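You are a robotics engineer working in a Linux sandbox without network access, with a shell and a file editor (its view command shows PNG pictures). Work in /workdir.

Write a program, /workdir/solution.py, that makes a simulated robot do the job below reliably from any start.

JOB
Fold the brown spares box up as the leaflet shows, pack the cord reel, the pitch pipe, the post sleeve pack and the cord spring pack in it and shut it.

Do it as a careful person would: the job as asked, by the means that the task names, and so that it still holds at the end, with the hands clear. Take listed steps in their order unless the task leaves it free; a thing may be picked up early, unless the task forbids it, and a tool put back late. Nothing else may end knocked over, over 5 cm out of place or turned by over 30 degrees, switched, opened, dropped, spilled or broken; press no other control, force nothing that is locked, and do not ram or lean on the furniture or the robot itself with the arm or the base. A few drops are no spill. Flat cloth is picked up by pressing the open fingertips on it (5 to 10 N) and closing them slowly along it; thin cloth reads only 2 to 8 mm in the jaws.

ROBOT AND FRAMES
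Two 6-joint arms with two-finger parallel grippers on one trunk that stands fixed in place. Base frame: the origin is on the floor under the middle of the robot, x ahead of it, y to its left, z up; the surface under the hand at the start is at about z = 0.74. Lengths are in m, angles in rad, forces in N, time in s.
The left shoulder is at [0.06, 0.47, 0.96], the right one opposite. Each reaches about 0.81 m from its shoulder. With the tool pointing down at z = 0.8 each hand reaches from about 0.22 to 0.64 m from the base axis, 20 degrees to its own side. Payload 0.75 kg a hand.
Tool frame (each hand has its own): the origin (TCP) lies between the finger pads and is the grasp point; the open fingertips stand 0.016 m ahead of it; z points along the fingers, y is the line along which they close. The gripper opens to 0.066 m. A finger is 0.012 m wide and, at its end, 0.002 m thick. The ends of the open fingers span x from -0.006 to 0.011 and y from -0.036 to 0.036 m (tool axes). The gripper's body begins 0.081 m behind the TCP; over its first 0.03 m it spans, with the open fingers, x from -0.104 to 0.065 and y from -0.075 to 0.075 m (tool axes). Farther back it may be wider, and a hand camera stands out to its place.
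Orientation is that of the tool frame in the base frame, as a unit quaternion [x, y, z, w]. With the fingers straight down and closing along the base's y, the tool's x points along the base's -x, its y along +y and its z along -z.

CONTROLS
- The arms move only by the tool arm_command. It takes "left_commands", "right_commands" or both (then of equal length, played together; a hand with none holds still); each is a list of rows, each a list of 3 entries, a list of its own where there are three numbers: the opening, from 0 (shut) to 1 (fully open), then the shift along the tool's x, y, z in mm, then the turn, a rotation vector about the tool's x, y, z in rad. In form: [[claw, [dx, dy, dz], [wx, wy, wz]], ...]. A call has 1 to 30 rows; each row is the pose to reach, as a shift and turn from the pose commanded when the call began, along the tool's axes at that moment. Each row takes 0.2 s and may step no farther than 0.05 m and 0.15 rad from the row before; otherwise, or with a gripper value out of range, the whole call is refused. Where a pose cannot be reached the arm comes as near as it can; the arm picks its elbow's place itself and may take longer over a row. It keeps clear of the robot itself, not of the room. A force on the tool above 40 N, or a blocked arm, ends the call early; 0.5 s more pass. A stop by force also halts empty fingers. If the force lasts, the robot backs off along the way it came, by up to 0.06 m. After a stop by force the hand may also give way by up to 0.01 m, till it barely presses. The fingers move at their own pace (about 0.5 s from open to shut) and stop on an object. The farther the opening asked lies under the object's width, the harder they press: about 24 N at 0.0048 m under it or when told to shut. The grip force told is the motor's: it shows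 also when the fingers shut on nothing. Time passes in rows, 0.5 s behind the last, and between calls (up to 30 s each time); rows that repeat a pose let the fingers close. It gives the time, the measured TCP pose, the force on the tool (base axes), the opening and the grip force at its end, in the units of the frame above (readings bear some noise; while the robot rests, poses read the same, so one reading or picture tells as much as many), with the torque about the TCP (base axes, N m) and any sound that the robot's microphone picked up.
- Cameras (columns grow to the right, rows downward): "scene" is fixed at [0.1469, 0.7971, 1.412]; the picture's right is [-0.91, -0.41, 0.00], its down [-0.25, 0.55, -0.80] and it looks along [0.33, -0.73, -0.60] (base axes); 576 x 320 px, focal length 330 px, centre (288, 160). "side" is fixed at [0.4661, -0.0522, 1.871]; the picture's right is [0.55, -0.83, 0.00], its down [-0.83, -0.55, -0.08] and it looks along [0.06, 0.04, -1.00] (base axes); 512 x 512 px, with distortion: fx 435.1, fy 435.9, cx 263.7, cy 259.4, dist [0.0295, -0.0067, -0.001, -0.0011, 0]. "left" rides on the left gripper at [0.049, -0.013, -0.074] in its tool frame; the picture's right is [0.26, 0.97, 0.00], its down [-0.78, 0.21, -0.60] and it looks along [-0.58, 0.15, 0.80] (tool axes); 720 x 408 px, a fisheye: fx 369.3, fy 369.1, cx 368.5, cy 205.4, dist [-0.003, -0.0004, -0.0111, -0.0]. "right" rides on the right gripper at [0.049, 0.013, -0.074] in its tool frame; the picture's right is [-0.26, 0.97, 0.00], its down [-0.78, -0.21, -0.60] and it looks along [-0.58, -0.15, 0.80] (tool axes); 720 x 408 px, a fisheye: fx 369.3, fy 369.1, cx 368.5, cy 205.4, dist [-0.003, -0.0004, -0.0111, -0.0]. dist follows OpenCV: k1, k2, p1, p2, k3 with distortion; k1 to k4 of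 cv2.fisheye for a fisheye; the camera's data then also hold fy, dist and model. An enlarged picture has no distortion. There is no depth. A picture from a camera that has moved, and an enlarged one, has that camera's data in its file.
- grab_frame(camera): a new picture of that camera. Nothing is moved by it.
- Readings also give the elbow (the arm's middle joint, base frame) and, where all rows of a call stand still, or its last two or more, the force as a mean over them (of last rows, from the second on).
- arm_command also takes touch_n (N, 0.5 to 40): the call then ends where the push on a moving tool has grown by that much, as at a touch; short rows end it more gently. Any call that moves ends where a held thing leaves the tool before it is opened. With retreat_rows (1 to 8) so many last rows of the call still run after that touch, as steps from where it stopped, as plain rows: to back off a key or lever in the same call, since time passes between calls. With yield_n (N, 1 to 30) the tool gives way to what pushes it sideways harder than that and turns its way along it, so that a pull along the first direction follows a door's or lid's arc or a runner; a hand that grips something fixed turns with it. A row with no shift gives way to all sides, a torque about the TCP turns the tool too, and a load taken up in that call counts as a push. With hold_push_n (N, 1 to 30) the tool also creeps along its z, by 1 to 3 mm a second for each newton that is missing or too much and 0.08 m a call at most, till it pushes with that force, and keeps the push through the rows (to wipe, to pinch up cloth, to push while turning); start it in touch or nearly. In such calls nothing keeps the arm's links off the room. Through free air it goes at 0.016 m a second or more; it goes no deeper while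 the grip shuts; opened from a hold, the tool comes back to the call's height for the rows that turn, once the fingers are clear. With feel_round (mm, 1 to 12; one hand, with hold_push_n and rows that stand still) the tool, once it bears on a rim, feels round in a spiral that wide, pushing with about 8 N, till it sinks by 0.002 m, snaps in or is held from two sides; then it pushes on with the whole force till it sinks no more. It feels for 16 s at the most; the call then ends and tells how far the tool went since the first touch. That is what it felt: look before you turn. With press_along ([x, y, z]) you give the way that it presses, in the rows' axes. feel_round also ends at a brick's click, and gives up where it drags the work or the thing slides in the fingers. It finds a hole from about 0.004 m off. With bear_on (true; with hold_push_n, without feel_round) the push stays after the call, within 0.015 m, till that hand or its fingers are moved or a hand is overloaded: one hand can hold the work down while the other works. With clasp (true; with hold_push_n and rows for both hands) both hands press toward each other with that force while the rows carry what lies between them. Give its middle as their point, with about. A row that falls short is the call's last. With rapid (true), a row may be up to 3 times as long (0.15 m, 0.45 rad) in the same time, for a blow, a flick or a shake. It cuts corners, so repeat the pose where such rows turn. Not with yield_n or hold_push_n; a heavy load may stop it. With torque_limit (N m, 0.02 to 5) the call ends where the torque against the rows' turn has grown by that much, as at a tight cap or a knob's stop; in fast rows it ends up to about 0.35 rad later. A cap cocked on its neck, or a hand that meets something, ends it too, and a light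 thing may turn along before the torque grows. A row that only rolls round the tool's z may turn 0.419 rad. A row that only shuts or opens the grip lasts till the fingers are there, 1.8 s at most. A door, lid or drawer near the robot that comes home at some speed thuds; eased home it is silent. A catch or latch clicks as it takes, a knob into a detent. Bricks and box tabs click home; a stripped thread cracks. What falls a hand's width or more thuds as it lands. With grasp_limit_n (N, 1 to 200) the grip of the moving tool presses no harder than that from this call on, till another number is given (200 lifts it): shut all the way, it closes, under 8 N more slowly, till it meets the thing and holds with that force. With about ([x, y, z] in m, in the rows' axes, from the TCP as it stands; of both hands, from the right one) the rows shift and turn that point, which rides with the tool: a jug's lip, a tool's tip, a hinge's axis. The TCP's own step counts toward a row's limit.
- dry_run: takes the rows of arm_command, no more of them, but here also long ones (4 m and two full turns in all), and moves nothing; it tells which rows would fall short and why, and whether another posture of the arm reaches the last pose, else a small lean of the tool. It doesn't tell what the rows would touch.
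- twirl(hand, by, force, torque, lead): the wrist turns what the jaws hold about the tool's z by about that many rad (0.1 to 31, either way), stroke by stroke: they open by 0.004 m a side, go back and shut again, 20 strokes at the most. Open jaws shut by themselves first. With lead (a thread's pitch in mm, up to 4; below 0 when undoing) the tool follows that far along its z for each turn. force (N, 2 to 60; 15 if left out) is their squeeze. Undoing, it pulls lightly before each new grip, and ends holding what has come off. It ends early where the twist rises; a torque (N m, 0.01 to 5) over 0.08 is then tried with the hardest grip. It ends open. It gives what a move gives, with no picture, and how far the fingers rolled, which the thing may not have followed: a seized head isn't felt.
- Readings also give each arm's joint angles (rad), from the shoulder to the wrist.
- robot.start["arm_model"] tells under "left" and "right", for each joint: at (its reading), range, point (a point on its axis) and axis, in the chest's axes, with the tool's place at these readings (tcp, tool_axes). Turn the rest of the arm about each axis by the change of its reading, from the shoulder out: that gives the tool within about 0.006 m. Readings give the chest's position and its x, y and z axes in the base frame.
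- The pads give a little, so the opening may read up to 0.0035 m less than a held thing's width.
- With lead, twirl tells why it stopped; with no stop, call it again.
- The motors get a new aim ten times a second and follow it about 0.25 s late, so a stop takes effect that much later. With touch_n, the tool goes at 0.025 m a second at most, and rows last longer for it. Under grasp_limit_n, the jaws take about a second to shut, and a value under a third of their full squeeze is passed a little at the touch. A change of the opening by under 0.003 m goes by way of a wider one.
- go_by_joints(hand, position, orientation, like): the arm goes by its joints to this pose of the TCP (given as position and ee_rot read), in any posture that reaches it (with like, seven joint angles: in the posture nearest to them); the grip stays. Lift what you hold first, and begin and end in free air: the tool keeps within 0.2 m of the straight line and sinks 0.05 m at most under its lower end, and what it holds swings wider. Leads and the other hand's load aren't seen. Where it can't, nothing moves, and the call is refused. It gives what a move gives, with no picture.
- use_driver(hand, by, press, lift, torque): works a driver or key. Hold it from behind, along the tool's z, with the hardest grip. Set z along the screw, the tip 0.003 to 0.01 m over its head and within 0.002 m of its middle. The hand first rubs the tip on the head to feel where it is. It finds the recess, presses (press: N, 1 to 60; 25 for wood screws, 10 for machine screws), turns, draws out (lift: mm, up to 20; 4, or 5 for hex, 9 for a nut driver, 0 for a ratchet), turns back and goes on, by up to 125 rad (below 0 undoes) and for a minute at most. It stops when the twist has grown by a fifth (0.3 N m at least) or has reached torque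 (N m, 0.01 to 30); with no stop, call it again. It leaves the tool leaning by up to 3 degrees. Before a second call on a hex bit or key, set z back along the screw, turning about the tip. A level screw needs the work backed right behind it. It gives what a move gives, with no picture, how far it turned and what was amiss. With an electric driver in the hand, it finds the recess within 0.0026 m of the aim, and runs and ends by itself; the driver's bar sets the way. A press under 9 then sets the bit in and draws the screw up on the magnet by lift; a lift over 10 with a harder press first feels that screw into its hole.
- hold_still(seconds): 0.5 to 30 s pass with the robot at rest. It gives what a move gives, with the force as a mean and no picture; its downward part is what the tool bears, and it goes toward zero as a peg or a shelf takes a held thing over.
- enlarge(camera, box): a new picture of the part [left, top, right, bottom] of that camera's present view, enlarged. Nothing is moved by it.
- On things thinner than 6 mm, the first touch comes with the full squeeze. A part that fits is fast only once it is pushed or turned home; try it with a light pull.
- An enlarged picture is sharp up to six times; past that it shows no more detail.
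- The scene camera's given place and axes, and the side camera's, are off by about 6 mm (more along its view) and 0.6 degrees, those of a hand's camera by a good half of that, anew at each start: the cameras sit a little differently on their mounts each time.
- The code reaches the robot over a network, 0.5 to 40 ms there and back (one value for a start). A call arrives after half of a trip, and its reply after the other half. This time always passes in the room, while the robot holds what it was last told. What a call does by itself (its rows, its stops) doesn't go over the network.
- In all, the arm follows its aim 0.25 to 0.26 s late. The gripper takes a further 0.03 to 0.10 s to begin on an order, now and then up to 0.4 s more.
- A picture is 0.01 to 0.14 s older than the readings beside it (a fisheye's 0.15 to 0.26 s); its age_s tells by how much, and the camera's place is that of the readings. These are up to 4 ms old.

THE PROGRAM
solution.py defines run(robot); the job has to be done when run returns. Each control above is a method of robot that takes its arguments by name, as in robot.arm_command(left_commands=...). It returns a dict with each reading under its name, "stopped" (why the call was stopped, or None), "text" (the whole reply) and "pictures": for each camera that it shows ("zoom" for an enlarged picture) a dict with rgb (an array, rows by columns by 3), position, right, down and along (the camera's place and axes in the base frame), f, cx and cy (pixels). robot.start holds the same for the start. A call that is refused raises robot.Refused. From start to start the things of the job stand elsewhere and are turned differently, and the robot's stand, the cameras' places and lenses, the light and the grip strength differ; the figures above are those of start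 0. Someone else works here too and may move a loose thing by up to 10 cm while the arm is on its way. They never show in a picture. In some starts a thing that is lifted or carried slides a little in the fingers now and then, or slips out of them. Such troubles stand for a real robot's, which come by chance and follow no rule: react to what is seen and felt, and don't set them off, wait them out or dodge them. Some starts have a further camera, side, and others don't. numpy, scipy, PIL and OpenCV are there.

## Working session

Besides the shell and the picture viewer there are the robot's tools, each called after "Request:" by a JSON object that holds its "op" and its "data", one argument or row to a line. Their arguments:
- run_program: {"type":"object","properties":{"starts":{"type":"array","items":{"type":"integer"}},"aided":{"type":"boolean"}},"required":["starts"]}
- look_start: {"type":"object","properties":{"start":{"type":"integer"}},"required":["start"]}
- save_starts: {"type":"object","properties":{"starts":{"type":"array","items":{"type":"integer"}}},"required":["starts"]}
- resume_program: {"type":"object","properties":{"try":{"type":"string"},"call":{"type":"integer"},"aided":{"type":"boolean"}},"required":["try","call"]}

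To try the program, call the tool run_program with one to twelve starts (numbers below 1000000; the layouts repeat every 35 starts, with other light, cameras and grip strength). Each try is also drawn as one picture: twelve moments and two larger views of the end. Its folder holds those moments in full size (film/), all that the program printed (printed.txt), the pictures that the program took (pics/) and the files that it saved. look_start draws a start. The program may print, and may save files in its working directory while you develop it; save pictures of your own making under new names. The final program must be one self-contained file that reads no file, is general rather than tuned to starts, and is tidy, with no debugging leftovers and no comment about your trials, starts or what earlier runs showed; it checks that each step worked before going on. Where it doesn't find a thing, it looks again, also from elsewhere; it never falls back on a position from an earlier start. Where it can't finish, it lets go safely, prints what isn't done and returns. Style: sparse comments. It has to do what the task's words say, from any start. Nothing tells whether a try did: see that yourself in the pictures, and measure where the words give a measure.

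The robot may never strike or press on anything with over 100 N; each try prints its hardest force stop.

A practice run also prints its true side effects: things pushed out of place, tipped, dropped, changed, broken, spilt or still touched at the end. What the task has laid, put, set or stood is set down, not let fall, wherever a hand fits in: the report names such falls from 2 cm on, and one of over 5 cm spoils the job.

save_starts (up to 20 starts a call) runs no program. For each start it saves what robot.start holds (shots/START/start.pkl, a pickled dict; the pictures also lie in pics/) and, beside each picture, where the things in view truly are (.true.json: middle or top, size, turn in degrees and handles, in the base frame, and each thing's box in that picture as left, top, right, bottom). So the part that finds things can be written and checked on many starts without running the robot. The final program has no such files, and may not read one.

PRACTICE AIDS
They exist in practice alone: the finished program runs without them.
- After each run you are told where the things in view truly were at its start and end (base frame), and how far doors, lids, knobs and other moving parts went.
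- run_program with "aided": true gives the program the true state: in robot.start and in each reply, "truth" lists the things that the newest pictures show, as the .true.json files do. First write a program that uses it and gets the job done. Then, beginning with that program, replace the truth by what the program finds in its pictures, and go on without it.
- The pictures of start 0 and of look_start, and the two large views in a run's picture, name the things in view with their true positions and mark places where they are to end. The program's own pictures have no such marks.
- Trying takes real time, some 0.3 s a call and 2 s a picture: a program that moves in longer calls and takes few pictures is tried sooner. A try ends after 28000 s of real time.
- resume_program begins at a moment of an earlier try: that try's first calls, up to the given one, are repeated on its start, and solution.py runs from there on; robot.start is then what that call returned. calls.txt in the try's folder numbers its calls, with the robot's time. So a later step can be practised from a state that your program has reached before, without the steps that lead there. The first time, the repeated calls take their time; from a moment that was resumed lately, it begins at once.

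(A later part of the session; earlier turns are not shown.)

```bash
cd /workdir && ls && cat solution.py && cat log.sh && wc -l src/* dev/*.py
```

```text
dev
log.sh
montage.py
pics
runs
shots
solution.py
src
start0
tab.py
v
import sys; sys.path.insert(0,'/workdir/dev')
from devlib import *
def prog(f):
    rig=f.rig
    f.box=f.box.bent(**TRAY)
    f.fold_ear(-1,1,f.hold(f.front,(0,-15),90,22)); rig.rise(*rig.arms); f.sync(); watch(rig)
    f.take_side(); f.slide(f.box.moved_to(0.405,0.047,0),0); f.sync()
    f.raise_lid(); f.slide(f.box.moved_to(0.385,0.02,-10)); f.sync(); watch(rig)
    if hasattr(rig.robot,'note'): save(rig,'b',box=f.box,grasp=f.grasp)
    f.bend_wing(1); f.sync(); f.bend_wing(-1); f.sync(); f.bend_flap(); f.sync(); watch(rig)
def run(robot):
    quiet(); rig,ex_=restore(robot,'/workdir/runs/051_start5/a.pkl')
    f=Folder(rig,Box(ex_['box']))
    prog(f); save(rig,'a',box=f.box,grasp=f.grasp)
d=/workdir/runs/$(ls -t /workdir/runs | head -1); echo $d; cat $d/log.txt | cut -c1-${1:-220}
   62 src/a_base.py
  277 src/b_arm.py
  149 src/c_view.py
  383 src/e_fold.py
   33 dev/calfit.py
   24 dev/cam.py
  154 dev/devlib.py
   48 dev/fit0.py
   30 dev/kin.py
   21 dev/layouts.py
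   70 dev/lib0.py
 1251 total
```

```bash
cd /workdir && cat src/a_base.py src/b_arm.py
```

```text
import re

import cv2
import numpy as np
from scipy.ndimage import map_coordinates
from scipy.optimize import least_squares
from scipy.spatial.transform import Rotation

A = np.array
MM = 1e-3
TABLE = 0.74
CARD = 0.003
X, Y, Z = np.eye(3)
rad = np.radians


class Failed(Exception):
    pass


def unit(v):
    v = np.asarray(v, float)
    return v / np.linalg.norm(v)


def cross(a, b):
    return A([a[1] * b[2] - a[2] * b[1], a[2] * b[0] - a[0] * b[2], a[0] * b[1] - a[1] * b[0]])


def rot(v):
    return cv2.Rodrigues(np.asarray(v, float))[0]


def log_rot(R):
    return Rotation.from_matrix(R).as_rotvec()


def rot_y(a):
    c, s = np.cos(a), np.sin(a)
    return A([[c, 0, s], [0, 1, 0], [-s, 0, c]])


def rot_z(a):
    c, s = np.cos(a), np.sin(a)
    return A([[c, -s, 0], [s, c, 0], [0, 0, 1]])


def wrap(a):
    return (a + np.pi) % (2 * np.pi) - np.pi


def frame(z, y):
    z = unit(z)
    y = unit(np.asarray(y, float) - z * (z @ y))
    return np.column_stack([cross(y, z), y, z])


def leaning(heading, lean, roll=0.0):
    """Fingers lean towards a heading, from straight down (degrees)."""
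    return rot_z(rad(heading)) @ rot_y(-rad(lean)) @ np.diag([-1.0, 1, -1]) @ rot_z(rad(roll))


# ---------------------------------------------------------------- arms

UPPER, FORE, HAND, ELBOW_BEND = 0.3059, 0.3, 0.1997, 0.1974
TIP = A([0.003, 0.0, 0.016])
Q_LOW = A([-3.0, -1.75, 0.45, -2.6, 0.2, -2.95])
Q_HIGH = A([3.0, 1.19, 3.0, 2.6, 2.15, 2.95])
STIFFNESS = A([150.0, 200.0, 200.0, 40.0, 60.0, 20.0])
PLAY = A([[2.3, 13, 7, 2, 1.5, 3], [-2.3, -19.5, -7, -2, -4, -3]]) * 1e-3
FULL_OPEN = 0.066


class Arm:
    """Poses are those of the shut fingertips, corrected by the calibration."""

    def __init__(self, name):
        self.name = name
        self.side = 1 if name == 'left' else -1
        self.shoulder = A([0.06, 0.47 * self.side, 0.96])
        self.signs = A([-1, 1, 1, -1, 1, -1]) if name == 'left' else np.ones(6)
        self.errors = np.zeros(16)
        self.play = PLAY.copy()
        self.way = np.zeros(6)
        self.trim = np.zeros(6)
        self.force = np.zeros(3)

    def chain(self, q):
        base = rot_z(q[0])
        elbow = self.shoulder + base @ rot_y(q[1] + ELBOW_BEND)[:, 2] * UPPER
        fore = base @ rot_y(q[1] + q[2])
        wrist = elbow + fore[:, 2] * FORE
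        rolled = fore @ rot_z(q[3])
        R = rolled @ rot_y(q[4]) @ rot_z(q[5])
        points = [self.shoulder, self.shoulder, elbow, wrist, wrist, wrist]
        axes = [Z, base[:, 1], base[:, 1], fore[:, 2], rolled[:, 1], R[:, 2]]
        return wrist + R[:, 2] * HAND, R, points, axes

    def tip(self, q):
        p, R = self.chain(q)[:2]
        return p + R @ TIP, R

    def jacobian(self, q):
        p, R, points, axes = self.chain(q)
        p = p + R @ TIP
        return A([[*cross(a, p - o), *a] for o, a in zip(points, axes)]).T

    def solve(self, p, R):
        """Joints for a pose, with the wrist bent downward; None if there are none."""
        w = p - R @ (TIP + Z * HAND) - self.shoulder
        r = np.hypot(w[0], w[1])
        c = (r * r + w[2] ** 2 - UPPER ** 2 - FORE ** 2) / (2 * UPPER * FORE)
        if abs(c) > 1:
            return None
        bend = np.arccos(c)
        q0 = np.arctan2(w[1], w[0])
        q1 = np.arctan2(r, w[2]) - np.arctan2(FORE * np.sin(bend), UPPER + FORE * c) - ELBOW_BEND
        q2 = bend + ELBOW_BEND
        M = (rot_z(q0) @ rot_y(q1 + q2)).T @ R
        q = A([q0, q1, q2, np.arctan2(M[1, 2], M[0, 2]), np.arccos(min(M[2, 2], 1)), np.arctan2(M[2, 1], -M[2, 0])])
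        return q if np.all(q > Q_LOW) and np.all(q < Q_HIGH) else None

    def joints_at(self, p, R, near):
        q = near.copy()
        for _ in range(3):
            at, turn = self.tip(q)
            J = self.jacobian(q) * A([1, 1, 1, 0.2, 0.2, 0.2])[:, None]
            miss = np.r_[p - at, 0.2 * log_rot(R @ turn.T)]
            q += np.linalg.solve(J.T @ J + 1e-4 * np.eye(6), J.T @ miss)
        return q

    def load(self, q):
        _, R, points, axes = self.chain(q)
        elbow, wrist = points[2], points[3]
        masses = [(elbow, 0.8), ((elbow + wrist) / 2, 0.9), (wrist, 0.3), (wrist + R @ [-0.015, 0, 0.1], 0.7)]
        return A([sum(-9.81 * m * cross(at - points[j], Z) @ axes[j] for at, m in masses[first:])
                  for j, first in ((1, 0), (2, 1), (3, 3), (4, 3))]) - [7, 3.5, 0, 0]

    def offset(self, q, errors=None, load=None):
        errors = self.errors if errors is None else errors
        d = errors[:6].copy()
        d[1:5] += errors[6:10] * (self.load(q) if load is None else load)
        return d

    def read(self, reply):
        R = Rotation.from_quat(reply[self.name + '_ee_rot']).as_matrix()
        p = A(reply[self.name + '_position'])
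        self.told = p, R
        near = A(reply[self.name + '_joint angles'])[[0, 1, 3, 4, 5, 6]] * self.signs
        self.motors = self.joints_at(p + R @ TIP, R, near)
        self.width = reply[self.name + '_grip_width']
        self.squeeze = reply.get(self.name + '_finger_force', 0)
        self.felt = A(reply[self.name + '_contact_force'])

    @property
    def q(self):
        return self.motors + self.offset(self.motors)

    @property
    def pose(self):
        return self.tip(self.q)

    def rest_here(self):
        self.aim_q = self.q
        self.aim = self.pose
        self.force = np.zeros(3)

    def command_for(self, q, force):
        """Motor aim that brings the joints to q through friction, pressing with force."""
        step = q - self.aim_q
        self.way = np.clip(self.way + step / 0.002, -1, 1)
        self.aim_q = q
        lead = (self.play[0] + self.play[1]) / 2 + self.way * (self.play[0] - self.play[1]) / 2
        press = self.jacobian(q)[:3].T @ force / STIFFNESS
        return self.chain(q - self.offset(q) + lead + press + self.trim)[:2]


class Goal:
    def __init__(self, p=None, R=None, grip=None, force=None):
        self.p, self.R, self.grip, self.force = p, R, grip, force


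class Rig:
    def __init__(self, robot):
        self.robot, self.clicks = robot, 0
        self.left, self.right = self.arms = Arm('left'), Arm('right')
        for arm in self.arms:
            arm.read(robot.start)
            arm.command = arm.told
            arm.grip = min(1.0, arm.width / FULL_OPEN)
            arm.rest_here()

    def other(self, arm):
        return self.left if arm is self.right else self.right

    def call(self, name, **arguments):
        reply = getattr(self.robot, name)(**arguments)
        if 'left_position' in reply:
            for arm in self.arms:
                arm.read(reply)
        self.clicks += 'click' in reply['text']
        return reply

    def rows(self, paths, speed):
        """Cuts the straight pieces between goals into rows of equal number for all arms."""
        now = {a: (*a.aim, a.grip, a.force, a.aim_q) for a in paths}
        rows = {a: [] for a in paths}
        for k in range(max(map(len, paths.values()))):
            ends, n = {}, 1
            for a, path in paths.items():
                g = path[k] if k < len(path) else Goal()
                given = (g.p, g.R, g.grip, g.force)
                p, R, grip, force = (old if new is None else new for old, new in zip(now[a], given))
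                turn = log_rot(now[a][1].T @ R)
                ends[a] = A(p, float), turn, grip, A(force, float)
                way = np.linalg.norm(p - now[a][0]) + np.linalg.norm(force - now[a][3]) * MM
                n = max(n, way / (0.2 * speed), np.linalg.norm(turn) / min(0.13, 1.6 * speed))
            n = int(np.ceil(n))
            for a in paths:
                p0, R0, _, f0, _ = now[a]
                p, turn, grip, force = ends[a]
                for s in np.arange(1, n + 1) / n:
                    at, R = p0 + (p - p0) * s, R0 @ rot(turn * s)
                    q = a.solve(at, R)
                    if q is None:
                        raise Failed(f'the {a.name} hand does not reach {at.round(3)}')
                    now[a] = (at, R, grip, f0 + (force - f0) * s, q)
                    rows[a].append(now[a])
        return rows

    @staticmethod
    def small_steps(commands):
        steps = {a: [] for a in commands}
        last = {a: a.command for a in commands}
        for row in zip(*commands.values()):
            new = dict(zip(commands, row))
            turns = {a: log_rot(last[a][1].T @ new[a][1]) for a in new}
            n = int(np.ceil(max(max(np.linalg.norm(new[a][0] - last[a][0]) / 0.049,
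                                    np.linalg.norm(turns[a]) / 0.148, 0.1) for a in new)))
            for a, (p, _, grip) in new.items():
                steps[a] += [(last[a][0] + (p - last[a][0]) * s, last[a][1] @ rot(turns[a] * s), grip)
                             for s in np.arange(1, n + 1) / n]
            last = new
        return steps

    def play(self, rows, carrying=False, **options):
        """Returns why the move was stopped, or None. Card that gives way under a finger does not end it."""
        commands = {a: [(*a.command_for(q, force), grip) for _, _, grip, force, q in rows[a]] for a in rows}
        for a in rows:
            p, R, a.grip, a.force, _ = rows[a][-1]
            a.aim = p, R
        for _ in range(40):
            commands = self.small_steps(commands)
            total = len(next(iter(commands.values())))
            if not total:
                break
            done = int(np.ceil(total / np.ceil(total / 22)))
            arguments = {}
            for a, path in commands.items():
                p0, R0 = a.command
                arguments[a.name + '_commands'] = [[float(grip), (R0.T @ (p - p0) / MM).tolist(), log_rot(R0.T @ R).tolist()]
                                                   for p, R, grip in path[:done]]
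                a.command = path[done - 1][:2]
            reply = self.call('arm_command', **arguments, **options)
            stopped = reply['stopped']
            short = [a for a in commands if f'{a.name} hand out of reach' in reply['text']]
            if stopped and 'left the tool' in stopped and not carrying:
                done = int(re.search(r'in row (\d+)', reply['text']).group(1)) - 1
                for a in self.arms:
                    commands.setdefault(a, [(*a.command, a.grip)] * total)
                    a.command = a.told
            elif stopped or short:
                for a in self.arms if stopped else short:
                    a.command = a.told
                    a.way[:] = 0
                    a.rest_here()
                return stopped or 'out of reach'
            commands = {a: path[done:] for a, path in commands.items()}
        return None

    def move(self, paths, speed=0.15, wait=0, **options):
        rows = self.rows(paths, speed)
        for a in rows:
            rows[a] += rows[a][-1:] * wait
        return self.play(rows, **options)

    def go(self, arm, p=None, R=None, grip=None, force=None, **options):
        return self.move({arm: [Goal(p, R, grip, force)]}, **options)

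    def swing(self, goals, speed=0.3):
        """In free air: goes to the goals by the joints, which keeps the wrist from flipping."""
        ends = {a: a.solve(g.p, g.R) for a, g in goals.items()}
        for a, q in ends.items():
            if q is None:
                raise Failed(f'the {a.name} hand does not reach {goals[a].p.round(3)}')
        n = max(max(np.linalg.norm(goals[a].p - a.aim[0]) / (0.2 * speed), np.abs(q - a.aim_q).max() / 0.13, 1)
                for a, q in ends.items())
        n = int(np.ceil(n))
        rows = {}
        for a, q in ends.items():
            a.trim[:] = 0
            grip = a.grip if goals[a].grip is None else goals[a].grip
            steps = [a.aim_q + (q - a.aim_q) * (k + 1) / n for k in range(n)]
            rows[a] = [(*a.tip(step), grip, np.zeros(3), step) for step in steps]
        return self.play(rows)

    def rise(self, *arms, height=0.1):
        low = [a for a in arms if a.aim[0][2] < TABLE + height - 0.01]
        if low:
            self.move({a: [Goal(force=np.zeros(3)), Goal(A([*a.aim[0][:2], TABLE + height]))] for a in low})

    def travel(self, goals, height=0.1):
        """Up, across and straight down to the goals."""
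        self.rise(*goals, height=height)
        self.swing({a: Goal(A([*g.p[:2], max(g.p[2], TABLE + height)]), g.R, g.grip) for a, g in goals.items()})
        self.move({a: [Goal(g.p)] for a, g in goals.items()})

    def settle(self, *arms, within=0.0012):
        """In free air: takes out what friction has left between aim and pose."""
        for _ in range(3):
            off = [a for a in arms if np.linalg.norm(a.pose[0] - a.aim[0]) > within]
            if not off:
                break
            for a in off:
                miss = a.aim_q - a.q
                stuck = np.abs(miss) > 0.0012
                onward = stuck & (miss * a.way > 0)
                a.trim += np.where(onward, miss, 0) * 0.8
                a.way = np.where(stuck, np.sign(miss), a.way)
            self.move({a: [Goal()] for a in off}, wait=1)

    def look(self, camera, box=None):
        if box is None:
            picture = self.call('grab_frame', camera=camera)['pictures'][camera]
        else:
            picture = self.call('enlarge', camera=camera, box=box)['pictures']['zoom']
        return View(picture, next((a for a in self.arms if a.name == camera), None), camera)
```

```bash
cd /workdir && cat src/e_fold.py
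```

```text
# ---------------------------------------------------------------- folding

def mirrored(half):
    return half + [(-x, y) for x, y in half[::-1]]


# parent, a point of the crease, the way out from it, and the outline, all on the flat blank
PANELS = {
    'base': (None, None, None, mirrored([(96.5, -86.6), (96.5, 86.6)])),
    'front_wall': ('base', (0, -86.6), (0, -1), mirrored([(97.8, -137.5), (97.8, -86.6)])),
    'wall_top': ('front_wall', (0, -137.5), (0, -1), mirrored([(93.6, -144.3), (93.6, -137.5)])),
    'inner_wall': ('wall_top', (0, -144.3), (0, -1), mirrored([(90.7, -193.3), (93.3, -144.3)])),
    'back_wall': ('base', (0, 86.6), (0, 1), mirrored([(96.5, 86.6), (96.2, 137.5)])),
    'lid': ('back_wall', (0, 137.5), (0, 1), mirrored([(92, 137.5), (92, 300.5)])),
    'flap': ('lid', (0, 300.5), (0, 1), mirrored([(86.6, 300.5), (75, 342.5)])),
}
SIDES = {1: 'far', -1: 'near'}
for _s, _name in SIDES.items():
    for _part, _parent, _crease, _out, _outline in (
            ('side', 'base', (96.5, 0), (1, 0), [(96.5, -83.3), (147.3, -83.3), (147.3, 83.3), (96.5, 83.3)]),
            ('front_ear', _name + '_side', (0, -83.3), (0, -1),
             [(99.7, -142.3), (135.4, -142.3), (145.3, -122.3), (145.3, -83.3), (99.7, -83.3)]),
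            ('back_ear', _name + '_side', (0, 83.3), (0, 1),
             [(99.7, 83.3), (145.3, 83.3), (145.3, 121.5), (135.4, 141.2), (99.7, 141.2)]),
            ('wing', 'lid', (92, 0), (1, 0),
             [(92, 144), (100.1, 145.2), (109, 151.2), (117.2, 160.5), (134.5, 190.6), (134.5, 276.5), (92, 293.3)])):
        PANELS[f'{_name}_{_part}'] = (_parent, A(_crease) * [_s, 1], A(_out) * [_s, 1], (A(_outline) * [_s, 1])[::_s])


class Box:
    """Box axes, in mm: x towards the side that starts far from the robot, y towards the lid, z up from the table."""

    def __init__(self, pose, mirror=None, angles=None):
        self.pose = A(pose, float)
        self.mirror = mirror or (1 if np.cos(pose[2]) > 0 else -1)
        self.angles = dict(angles or {})

    def along(self, x, y, z=0.0):
        return rot_z(self.pose[2]) @ [self.mirror * x, y, z]

    def at(self, x, y, z=0.0):
        return A([*self.pose[:2], TABLE]) + self.along(x, y, z) * MM

    def local(self, p):
        return (p - self.at(0, 0)) @ rot_z(self.pose[2]) * [self.mirror, 1, 1] / MM

    def bent(self, **angles):
        return Box(self.pose, self.mirror, {**self.angles, **angles})

    def placing(self, panel):
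        """The matrix and shift that take points of the flat blank to the base frame."""
        parent, crease, out, _ = PANELS[panel]
        if parent is None:
            return rot_z(self.pose[2]) * [self.mirror, 1, 1] * MM, self.at(0, 0)
        M, shift = self.placing(parent)
        turn, crease = rot(A([out[1], -out[0], 0]) * rad(self.angles.get(panel, 0))), A([*crease, 1.5])
        return M @ turn, shift + M @ (crease - turn @ crease)

    def on(self, panel, x, y, z=1.5):
        M, shift = self.placing(panel)
        return M @ [x, y, z] + shift

    def way(self, panel, x, y, z=0.0):
        return unit(self.placing(panel)[0] @ [x, y, z])

    def leaning(self, heading, lean, roll=0.0):
        way = self.along(np.cos(rad(heading)), np.sin(rad(heading)))
        return leaning(np.degrees(np.arctan2(way[1], way[0])), lean, roll * self.mirror)

    def moved_to(self, x, y, turn):
        """Its pose at x, with y counted towards the front wall and the far side turned that way by turn."""
        return Box([x, -self.mirror * y, (0 if self.mirror > 0 else np.pi) - self.mirror * rad(turn)], self.mirror, self.angles)


def easier_roll(arm, path):
    """Of the two ways to hold the jaws, the sign that leaves the wrist more room along path(sign)."""
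    def strain(sign):
        joints = [arm.solve(g.p, g.R) for g in path(sign)]
        if any(q is None for q in joints) or np.abs(np.diff(joints, axis=0)).max(initial=0) > 2.5:
            return 9
        return max(abs(q[5]) for q in joints)
    return min((1, -1), key=strain)


def tip_extent(R, way):
    return 0.006 * abs(way @ R[:, 0]) + 0.002 * abs(way @ R[:, 1])


def standing(p, R):
    """Where the tip is when its lowest corner is at p."""
    return p + Z * tip_extent(R, Z)


def reaching(arm, points, least=0):
    """The most upright hand that reaches all the points."""
    way = np.mean(points, 0) - arm.shoulder
    for lean in range(least, 50, 5):
        R = leaning(np.degrees(np.arctan2(way[1], way[0])), lean)
        joints = [arm.solve(p + Z * up, R) for p in points for up in (0, 0.1)]
        if all(q is not None and q[2] > 0.7 for q in joints):
            return R
    raise Failed(f'the {arm.name} hand does not reach {points[0].round(3)}')


class Hook:
    """A hand whose fingers close across a crease. Places are those of the outer finger's pad, from the crease."""

    def __init__(self, arm, crease, out, slant, lean, length):
        self.arm, self.crease, self.out, self.slant = arm, crease, out, slant
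        self.roll = {}
        for self.sign in (1, -1):
            self.lean(lean)
            q = arm.solve(self.at(length, 0).p, self.R)
            self.roll[self.sign] = 9 if q is None else abs(q[5])
        self.sign = min(self.roll, key=self.roll.get)
        self.lean(lean)

    def lean(self, degrees):
        self.R = rot(cross(self.out, Z) * -rad(degrees)) @ frame(self.slant - Z, self.out * self.sign)

    def at(self, outward, up, opening=66, force=None):
        pad = standing(self.crease + (self.out * outward + Z * up) * MM, self.R)
        return Goal(pad - self.R[:, 1] * self.sign * opening * MM / 2, self.R, opening / 66, force)

    def measured(self):
        p, R = self.arm.pose
        pad = p + R[:, 1] * self.sign * self.arm.width / 2 - Z * tip_extent(R, Z) - self.crease
        return pad @ self.out / MM, pad[2] / MM


class Folder:
    def __init__(self, rig, box):
        self.rig, self.box = rig, box
        self.front, self.back = (rig.right, rig.left) if box.mirror > 0 else (rig.left, rig.right)

    def press(self, spots, force):
        """Sets shut fingertips on the card."""
        self.rig.move({a: [Goal(standing(p, a.aim[1])), Goal(force=-Z * force)] for a, p in spots.items()},
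                      speed=0.05, wait=1)

    def drag(self, to, spots):
        box, rig = self.box, self.rig
        hands = dict(zip((self.front, self.back), spots))
        turns = {a: reaching(a, [box.at(*s, 3), to.at(*s, 3)], 10) for a, s in hands.items()}
        rig.travel({a: Goal(box.at(*s, 20), turns[a], 0) for a, s in hands.items()})
        self.press({a: box.at(*s, 3) for a, s in hands.items()}, 5)
        change = to.pose - box.pose
        change[2] = wrap(change[2])
        steps = [Box(box.pose + change * s) for s in np.linspace(0, 1, 5)[1:]]
        rig.move({a: [Goal(standing(b.at(*s, 3), turns[a])) for b in steps] for a, s in hands.items()}, speed=0.06)
        rig.rise(*hands)
        self.box = to

    def hold(self, arm, spot, heading, lean):
        """The goal above the spot where a hand will hold the card down."""
        self.holder, self.spot = arm, self.box.at(*spot, 3)
        return {arm: Goal(self.spot + Z * 0.015, self.box.leaning(heading, lean), 0)}

    def bear(self, force=10, against=0):
        return [Goal(standing(self.spot, self.holder.aim[1]), force=against - Z * force)]

    def start_side(self, side):
        """Pinches a back ear across its width, one finger in the slit, and turns the side up enough to leave a gap."""
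        box, rig, arm = self.box, self.rig, self.back
        hook = Hook(arm, box.at(side * 96.5, 109), box.along(side, 0), box.along(0, -0.45 - 0.25 * side), 6.5, 50)
        rig.travel({arm: hook.at(55, 12, 52), **self.hold(self.front, (side * 55, -45), 90, 35)})
        rig.settle(*rig.arms)
        rig.move({arm: [hook.at(55, 0, 45.8, -Z)], self.holder: self.bear(0) + self.bear(9)}, speed=0.03, wait=1, grasp_limit_n=30)
        self.note('down', arm, None)
        rig.move({arm: [hook.at(48, 0, 45.8, -Z - hook.out * 5)]}, speed=0.03, wait=1)
        self.note('edge', arm, None)
        hook.lean(-1)
        rig.move({arm: [hook.at(48.5, 0, 45.8, -Z * 3 - hook.out * 2)]}, speed=0.03, wait=1)
        self.note('level', arm, None)
        hook.lean(0)
        held = hook.at(48.8, 0, 45.6)
        rig.go(arm, held.p, held.R, 39 / 66, -Z * 2, wait=3)
        self.note('shut', arm, None)

        def rolled(degrees, opening):
            at, turn = box.at(side * 96.5, 0, 1.5), rot(cross(hook.out, Z) * rad(degrees))
            return Goal(at + turn @ (held.p - at), turn @ held.R, opening / 66, 0 * Z)

        rig.move({arm: [rolled(5, 39)]}, speed=0.02)
        rig.move({arm: [rolled(17, 39), rolled(29, 39)]}, speed=0.05, wait=5)
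        self.note('rolled', arm)
        rig.move({arm: [rolled(20, 39), rolled(11, 39)]}, speed=0.06)
        rig.move({arm: [rolled(11, 48.5)]}, wait=2, grasp_limit_n=200)
        rig.go(arm, arm.aim[0] + Z * 0.015, speed=0.05)
        rig.rise(*rig.arms)

    def fold_over(self, arm, hinge, out, length, slant, holding, top=175, seconds=0, force=4):
        """Hooks a panel that stands a little off the table and lays it over, while the other hand holds the card down."""
        box, rig = self.box, self.rig
        hook = Hook(arm, box.at(*hinge), box.along(*out), box.along(*slant), 10, length)
        rig.travel({arm: hook.at(length + 7, 20), **holding})
        rig.settle(*rig.arms)

        def behind(angle, r, force):
            c, s = np.cos(rad(angle)), np.sin(rad(angle))
            return hook.at(r * c + 1.5 * s, r * s + 1.5 - 1.5 * c, force=force * (Z * c - hook.out * s))

        push = -hook.out * 5
        path = [hook.at(length + 7, 1.5), hook.at(length - 1, 1.5, force=push)]
        rig.move({arm: path, self.holder: self.bear(0) + self.bear(13, -push / 2)}, speed=0.04)
        path = [hook.at(length * np.cos(rad(a)) - 1, length * np.sin(rad(a)) - low, force=push + Z) for a, low in ((20, 7), (35, 8), (50, 10))]
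        rig.move({arm: path}, speed=0.04)
        self.note('50', arm)
        path = [behind(angle, length - 12, 4) for angle in range(70, top, 15)] + [behind(top, length - 12, force)]
        rig.move({arm: path, self.holder: self.bear(13, -push / 2) * 4 + self.bear(10)}, speed=0.06, wait=int(seconds * 5))
        self.note('top', arm)
        rig.move({arm: [behind(angle, length - 10, 0) for angle in (140, 120, 100, 75)]}, speed=0.1)
        rig.rise(*rig.arms)

    def fold_ear(self, side, end, holding, gap=24, seconds=5):
        """Turns an ear round its corner and pinches it towards its wall."""
        box, rig = self.box, self.rig
        arm = self.back if end > 0 else self.front
        hook = Hook(arm, box.at(side * 96.5, end * 83.3), box.along(side, 0), box.along(0, -end * (0.65 + 0.15 * end)), 0, 0)

        def goals(*places):
            path = [hook.at(outer, 8, opening) for outer, _, opening in places]
            return [Goal(g.p + box.along(0, end * place[1]) * MM, g.R, g.grip) for g, place in zip(path, places)]

        rig.travel({arm: goals((44, 36, 66))[0], **holding})
        rig.move({self.holder: self.bear(0) + self.bear(7)}, speed=0.05)
        rig.move({arm: goals((0, 42, 66), (-25, 36, 66), (-40, 18, 66), (-42, -7, 66))}, speed=0.06, wait=2)
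        self.note('105', arm)
        rig.move({arm: goals((-40, 62, 66), (8, 62, 50))}, speed=0.1)
        self.note('back', arm)
        rig.move({arm: goals((8, 0, 48), (6, -15, 40), (4, -28, 32), (2, -36, gap))}, speed=0.06, wait=int(seconds * 5) + 1)
        self.note('pinch', arm)
        rig.move({arm: goals((5, -25, 36), (8, 0, 48), (8, 30, 48))}, speed=0.1)
        rig.rise(arm)

    def roll_front(self, x=55):
        """Lifts the tray by a side to get under the front panel, then raises it and rolls the inner wall over the ears."""
        box, rig, arm = self.box, self.rig, self.front
        hook = Hook(arm, box.at(x, -86.6), box.along(0, -1), 0 * Z, 45, 107)
        wall = Hook(self.back, box.at(96.5, 35), box.along(1, 0), box.along(0, -0.8), 0, 0)

        def way(degrees):
            return A([np.cos(rad(degrees)), np.sin(rad(degrees))])

        def inner(wall, top, roll, s):
            return A([0, 1.5]) + 50.9 * way(wall) + 6.8 * way(wall + top) + s * way(wall + roll) + 1.5 * way(wall + roll - 90)

        def behind(wall, top, roll, opening):
            tip = inner(wall, top, roll, 49) - 12 * way(max(wall + roll, 66))
            return hook.at(*(tip - opening * way(135)), opening)

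        def astride(top, roll, lean, s):
            tip, across = inner(90, top, roll, s), way(-lean)
            corner = A([1.5, 53.5]) - tip
            opening = max((1.5 - tip[0]) / across[0], corner @ across - 0.08 * corner @ way(90 - lean))
            hook.lean(lean)
            return hook.at(*(tip + across * opening), opening, -Z * 3)

        rig.travel({arm: hook.at(122, 12, 0), self.back: wall.at(15, 28, 30)})
        rig.settle(*rig.arms)
        rig.move({self.back: [wall.at(1.5, 28, 0)]}, wait=3)
        rig.move({self.back: [wall.at(1.5, 62, 0)]}, speed=0.05, wait=1)
        rig.move({arm: [hook.at(116, 7, 0), hook.at(100, 7, 0)]}, speed=0.05)
        self.note('under', arm)
        rig.move({arm: [behind(13, 4, 6, 0), behind(20, 6, 10, 0)], self.back: [wall.at(1.5, 40, 0), wall.at(1.5, 28, 0, -Z * 4)]}, speed=0.04)
        rig.move({arm: [behind(34, 9, 16, 0), behind(50, 10, 17, 0), behind(70, 10, 17, 20), behind(90, 10, 17, 40)]}, speed=0.05)
        self.note(17, arm)
        rig.move({arm: [behind(90, 35, 45, 52), behind(90, 62, 72, 60)]}, speed=0.05)
        self.note(72, arm)
        for top, roll, lean, s in (85, 96, 32, 40), (96, 120, 18, 43), (96, 140, 5, 45), (96, 155, -2, 46):
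            rig.move({arm: [astride(top, roll, lean, s)]}, speed=0.05)
            self.note(roll, arm)
        hook.lean(-5)
        rig.move({arm: [hook.at(1.5, 11, 27, 0 * Z)]}, speed=0.05)
        hook.lean(3)
        rig.move({arm: [Goal(grip=0), Goal(hook.at(1.5, 11, 10).p, hook.R)]}, speed=0.03, wait=2)
        self.note('squeezed', arm)
        for k in range(3):
            rig.move({arm: [Goal()]}, wait=3)
            self.note('more', arm)
            if arm.width < 0.0105:
                break
        hook.lean(-6)
        rig.move({arm: [Goal(R=hook.R), Goal(force=-Z * 6)]}, speed=0.03, wait=2)
        self.note('rocked', arm)
        rig.move({arm: [hook.at(8, 14, 24, 0 * Z)], self.back: [wall.at(12, 28, 24, 0 * Z)]}, wait=3)
        self.note('open', arm)
        rig.rise(*rig.arms)

    def press_tabs(self):
        box, rig, arm = self.box, self.rig, self.front
        top = box.at(0, -81, 54)
        hook = Hook(arm, top, box.along(1, 0), 0 * Z, 0, 0)
        rig.travel({arm: Goal(top + Z * 0.012, hook.R, 0.6)})
        rig.settle(arm)
        for force in 6, 12, 18:
            rig.move({arm: [Goal(top, force=-Z * force)]}, speed=0.04, wait=3)
            self.note(f'press {force}', arm)
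            if rig.clicks:
                break
        rig.rise(arm)

    def take_side(self):
        """The front hand takes the far side between its jaws, pointing to the lid, and bears down on it."""
        box, rig, arm = self.box, self.rig, self.front
        wall = Hook(arm, box.at(96.5, -20), box.along(1, 0), box.along(0, 0.9), 0, 0)
        rig.travel({arm: wall.at(17, 26, 34)})
        rig.settle(arm)
        rig.move({arm: [wall.at(1.5, 26, 0)]}, wait=3)
        self.grasp = arm.aim
        self.note('side taken', arm)

    def slide(self, to, force=5):
        """Moves the tray over the table by the side that the front hand holds."""
        box, (p, R) = self.box, self.grasp
        change = to.pose - box.pose
        change[2] = wrap(change[2])
        path = []
        for s in np.linspace(0, 1, 7)[1:]:
            turn = rot_z(change[2] * s)
            path.append(Goal(box.at(0, 0) + np.r_[change[:2] * s, 0] + turn @ (p - box.at(0, 0)), turn @ R, force=0 * Z))
        self.rig.move({self.front: path + [Goal(force=-Z * force)]}, speed=0.1, wait=1, carrying=True)
        self.grasp, self.box = self.front.aim, Box(to.pose, box.mirror, box.angles)

    def raise_lid(self, x=40):
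        """Tips the tray to get a finger under the flap, then pushes the lid over till the back wall stands."""
        box, rig, arm = self.box, self.rig, self.back
        hook = Hook(arm, box.at(x, 86.6), box.along(0, 1), 0 * Z, 45, 256)

        def tipped(degrees, force=0):
            edge, turn = box.at(-98, 0), rot(cross(box.along(1, 0), Z) * rad(degrees))
            return Goal(edge + turn @ (self.grasp[0] - edge), turn @ self.grasp[1], force=-Z * force)

        def behind(wall, lid, y, lean, clear=0):
            hook.lean(lean)
            return Goal(box.bent(back_wall=wall, lid=lid).on('lid', x, y, -3 - clear), hook.R, 0, 0 * Z)

        rig.travel({arm: hook.at(272, 22, 0)})
        rig.move({self.front: [tipped(8), tipped(16)]}, speed=0.06, wait=1)
        self.note('tipped', self.front, pic=True)
        rig.move({arm: [hook.at(246, 20, 0), hook.at(241, 42, 0)]}, speed=0.06)
        rig.move({arm: [behind(10, 6, 329, 45, 12), behind(18, 12, 329, 45, 8)], self.front: [tipped(8), tipped(0, 5)]}, speed=0.06)
        self.note('under', arm, pic=True)
        rig.move({arm: [behind(28, 19, 328, 45, 3), behind(40, 26, 320, 48), behind(52, 30, 290, 52)]}, speed=0.1)
        self.note('steep', arm)
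        rig.move({arm: [behind(66, 32, 255, 56), behind(80, 33, 230, 58), behind(91, 33, 215, 58)]}, speed=0.1, wait=15)
        self.note('up', arm, pic=True, shape=box.bent(back_wall=90, lid=33, flap=3))
        rig.move({arm: [behind(70, 22, 235, 58), behind(50, 10, 270, 58), behind(40, 5, 300, 58), behind(36, 4, 385, 50)]})
        self.note('rest', arm, pic=True)
        self.box = box.bent(back_wall=47, lid=12)

    def bend(self, panel, spot, pointing, stages, seconds, rest):
        """Pinches a panel of the raised lid and turns it about its crease through the stages (hinge angles)."""
        box, rig, arm = self.box, self.rig, self.back

        def holding(b, sign, grip=0, back=0):
            R = frame(b.way(panel, *pointing), b.way(panel, 0, 0, sign))
            return Goal(b.on(panel, *spot) - R[:, 2] * back * MM, R, grip)

        shapes = [box.bent(**stage) for stage in stages]
        final = box.bent(**{panel: rest})
        sign = easier_roll(arm, lambda sign: [holding(b, sign) for b in [box] + shapes])
        rig.swing({arm: holding(box, sign, 1, 75)})
        rig.move({arm: [holding(box, sign, 1)]})
        self.note('before', arm, shape=box)
        rig.move({arm: [Goal(grip=0)]}, wait=4)
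        self.note('pinched', arm)
        rig.move({arm: [holding(b, sign) for b in shapes]}, speed=0.08, wait=int(seconds * 5))
        self.note('bent', arm, pic=True, shape=shapes[-1])
        rig.move({arm: [holding(b, sign) for b in shapes[-2::-1] if b.angles[panel] > rest + 10] + [holding(final, sign)]}, speed=0.1)
        rig.move({arm: [holding(final, sign, 0.4)]}, wait=2)
        rig.move({arm: [holding(final, sign, 0.4, 75)]})
        self.note('free', arm, shape=final)
        self.box = final

    def bend_wing(self, side):
        wing = SIDES[side] + '_wing'
        self.bend(wing, (side * 119, 254), (-side * 0.15, -1), [{wing: a} for a in (25, 50, 75, 98)], 1, 48)

    def bend_flap(self):
        wall, lid = self.box.angles['back_wall'], self.box.angles['lid']
        stages = [dict(flap=a, back_wall=wall - low * 0.6, lid=lid - low * 0.4) for a, low in ((25, 3), (50, 8), (75, 14), (100, 22), (125, 28))]
        self.bend('flap', (-40, 316), (0.45, -1), stages, 4, 70)
```

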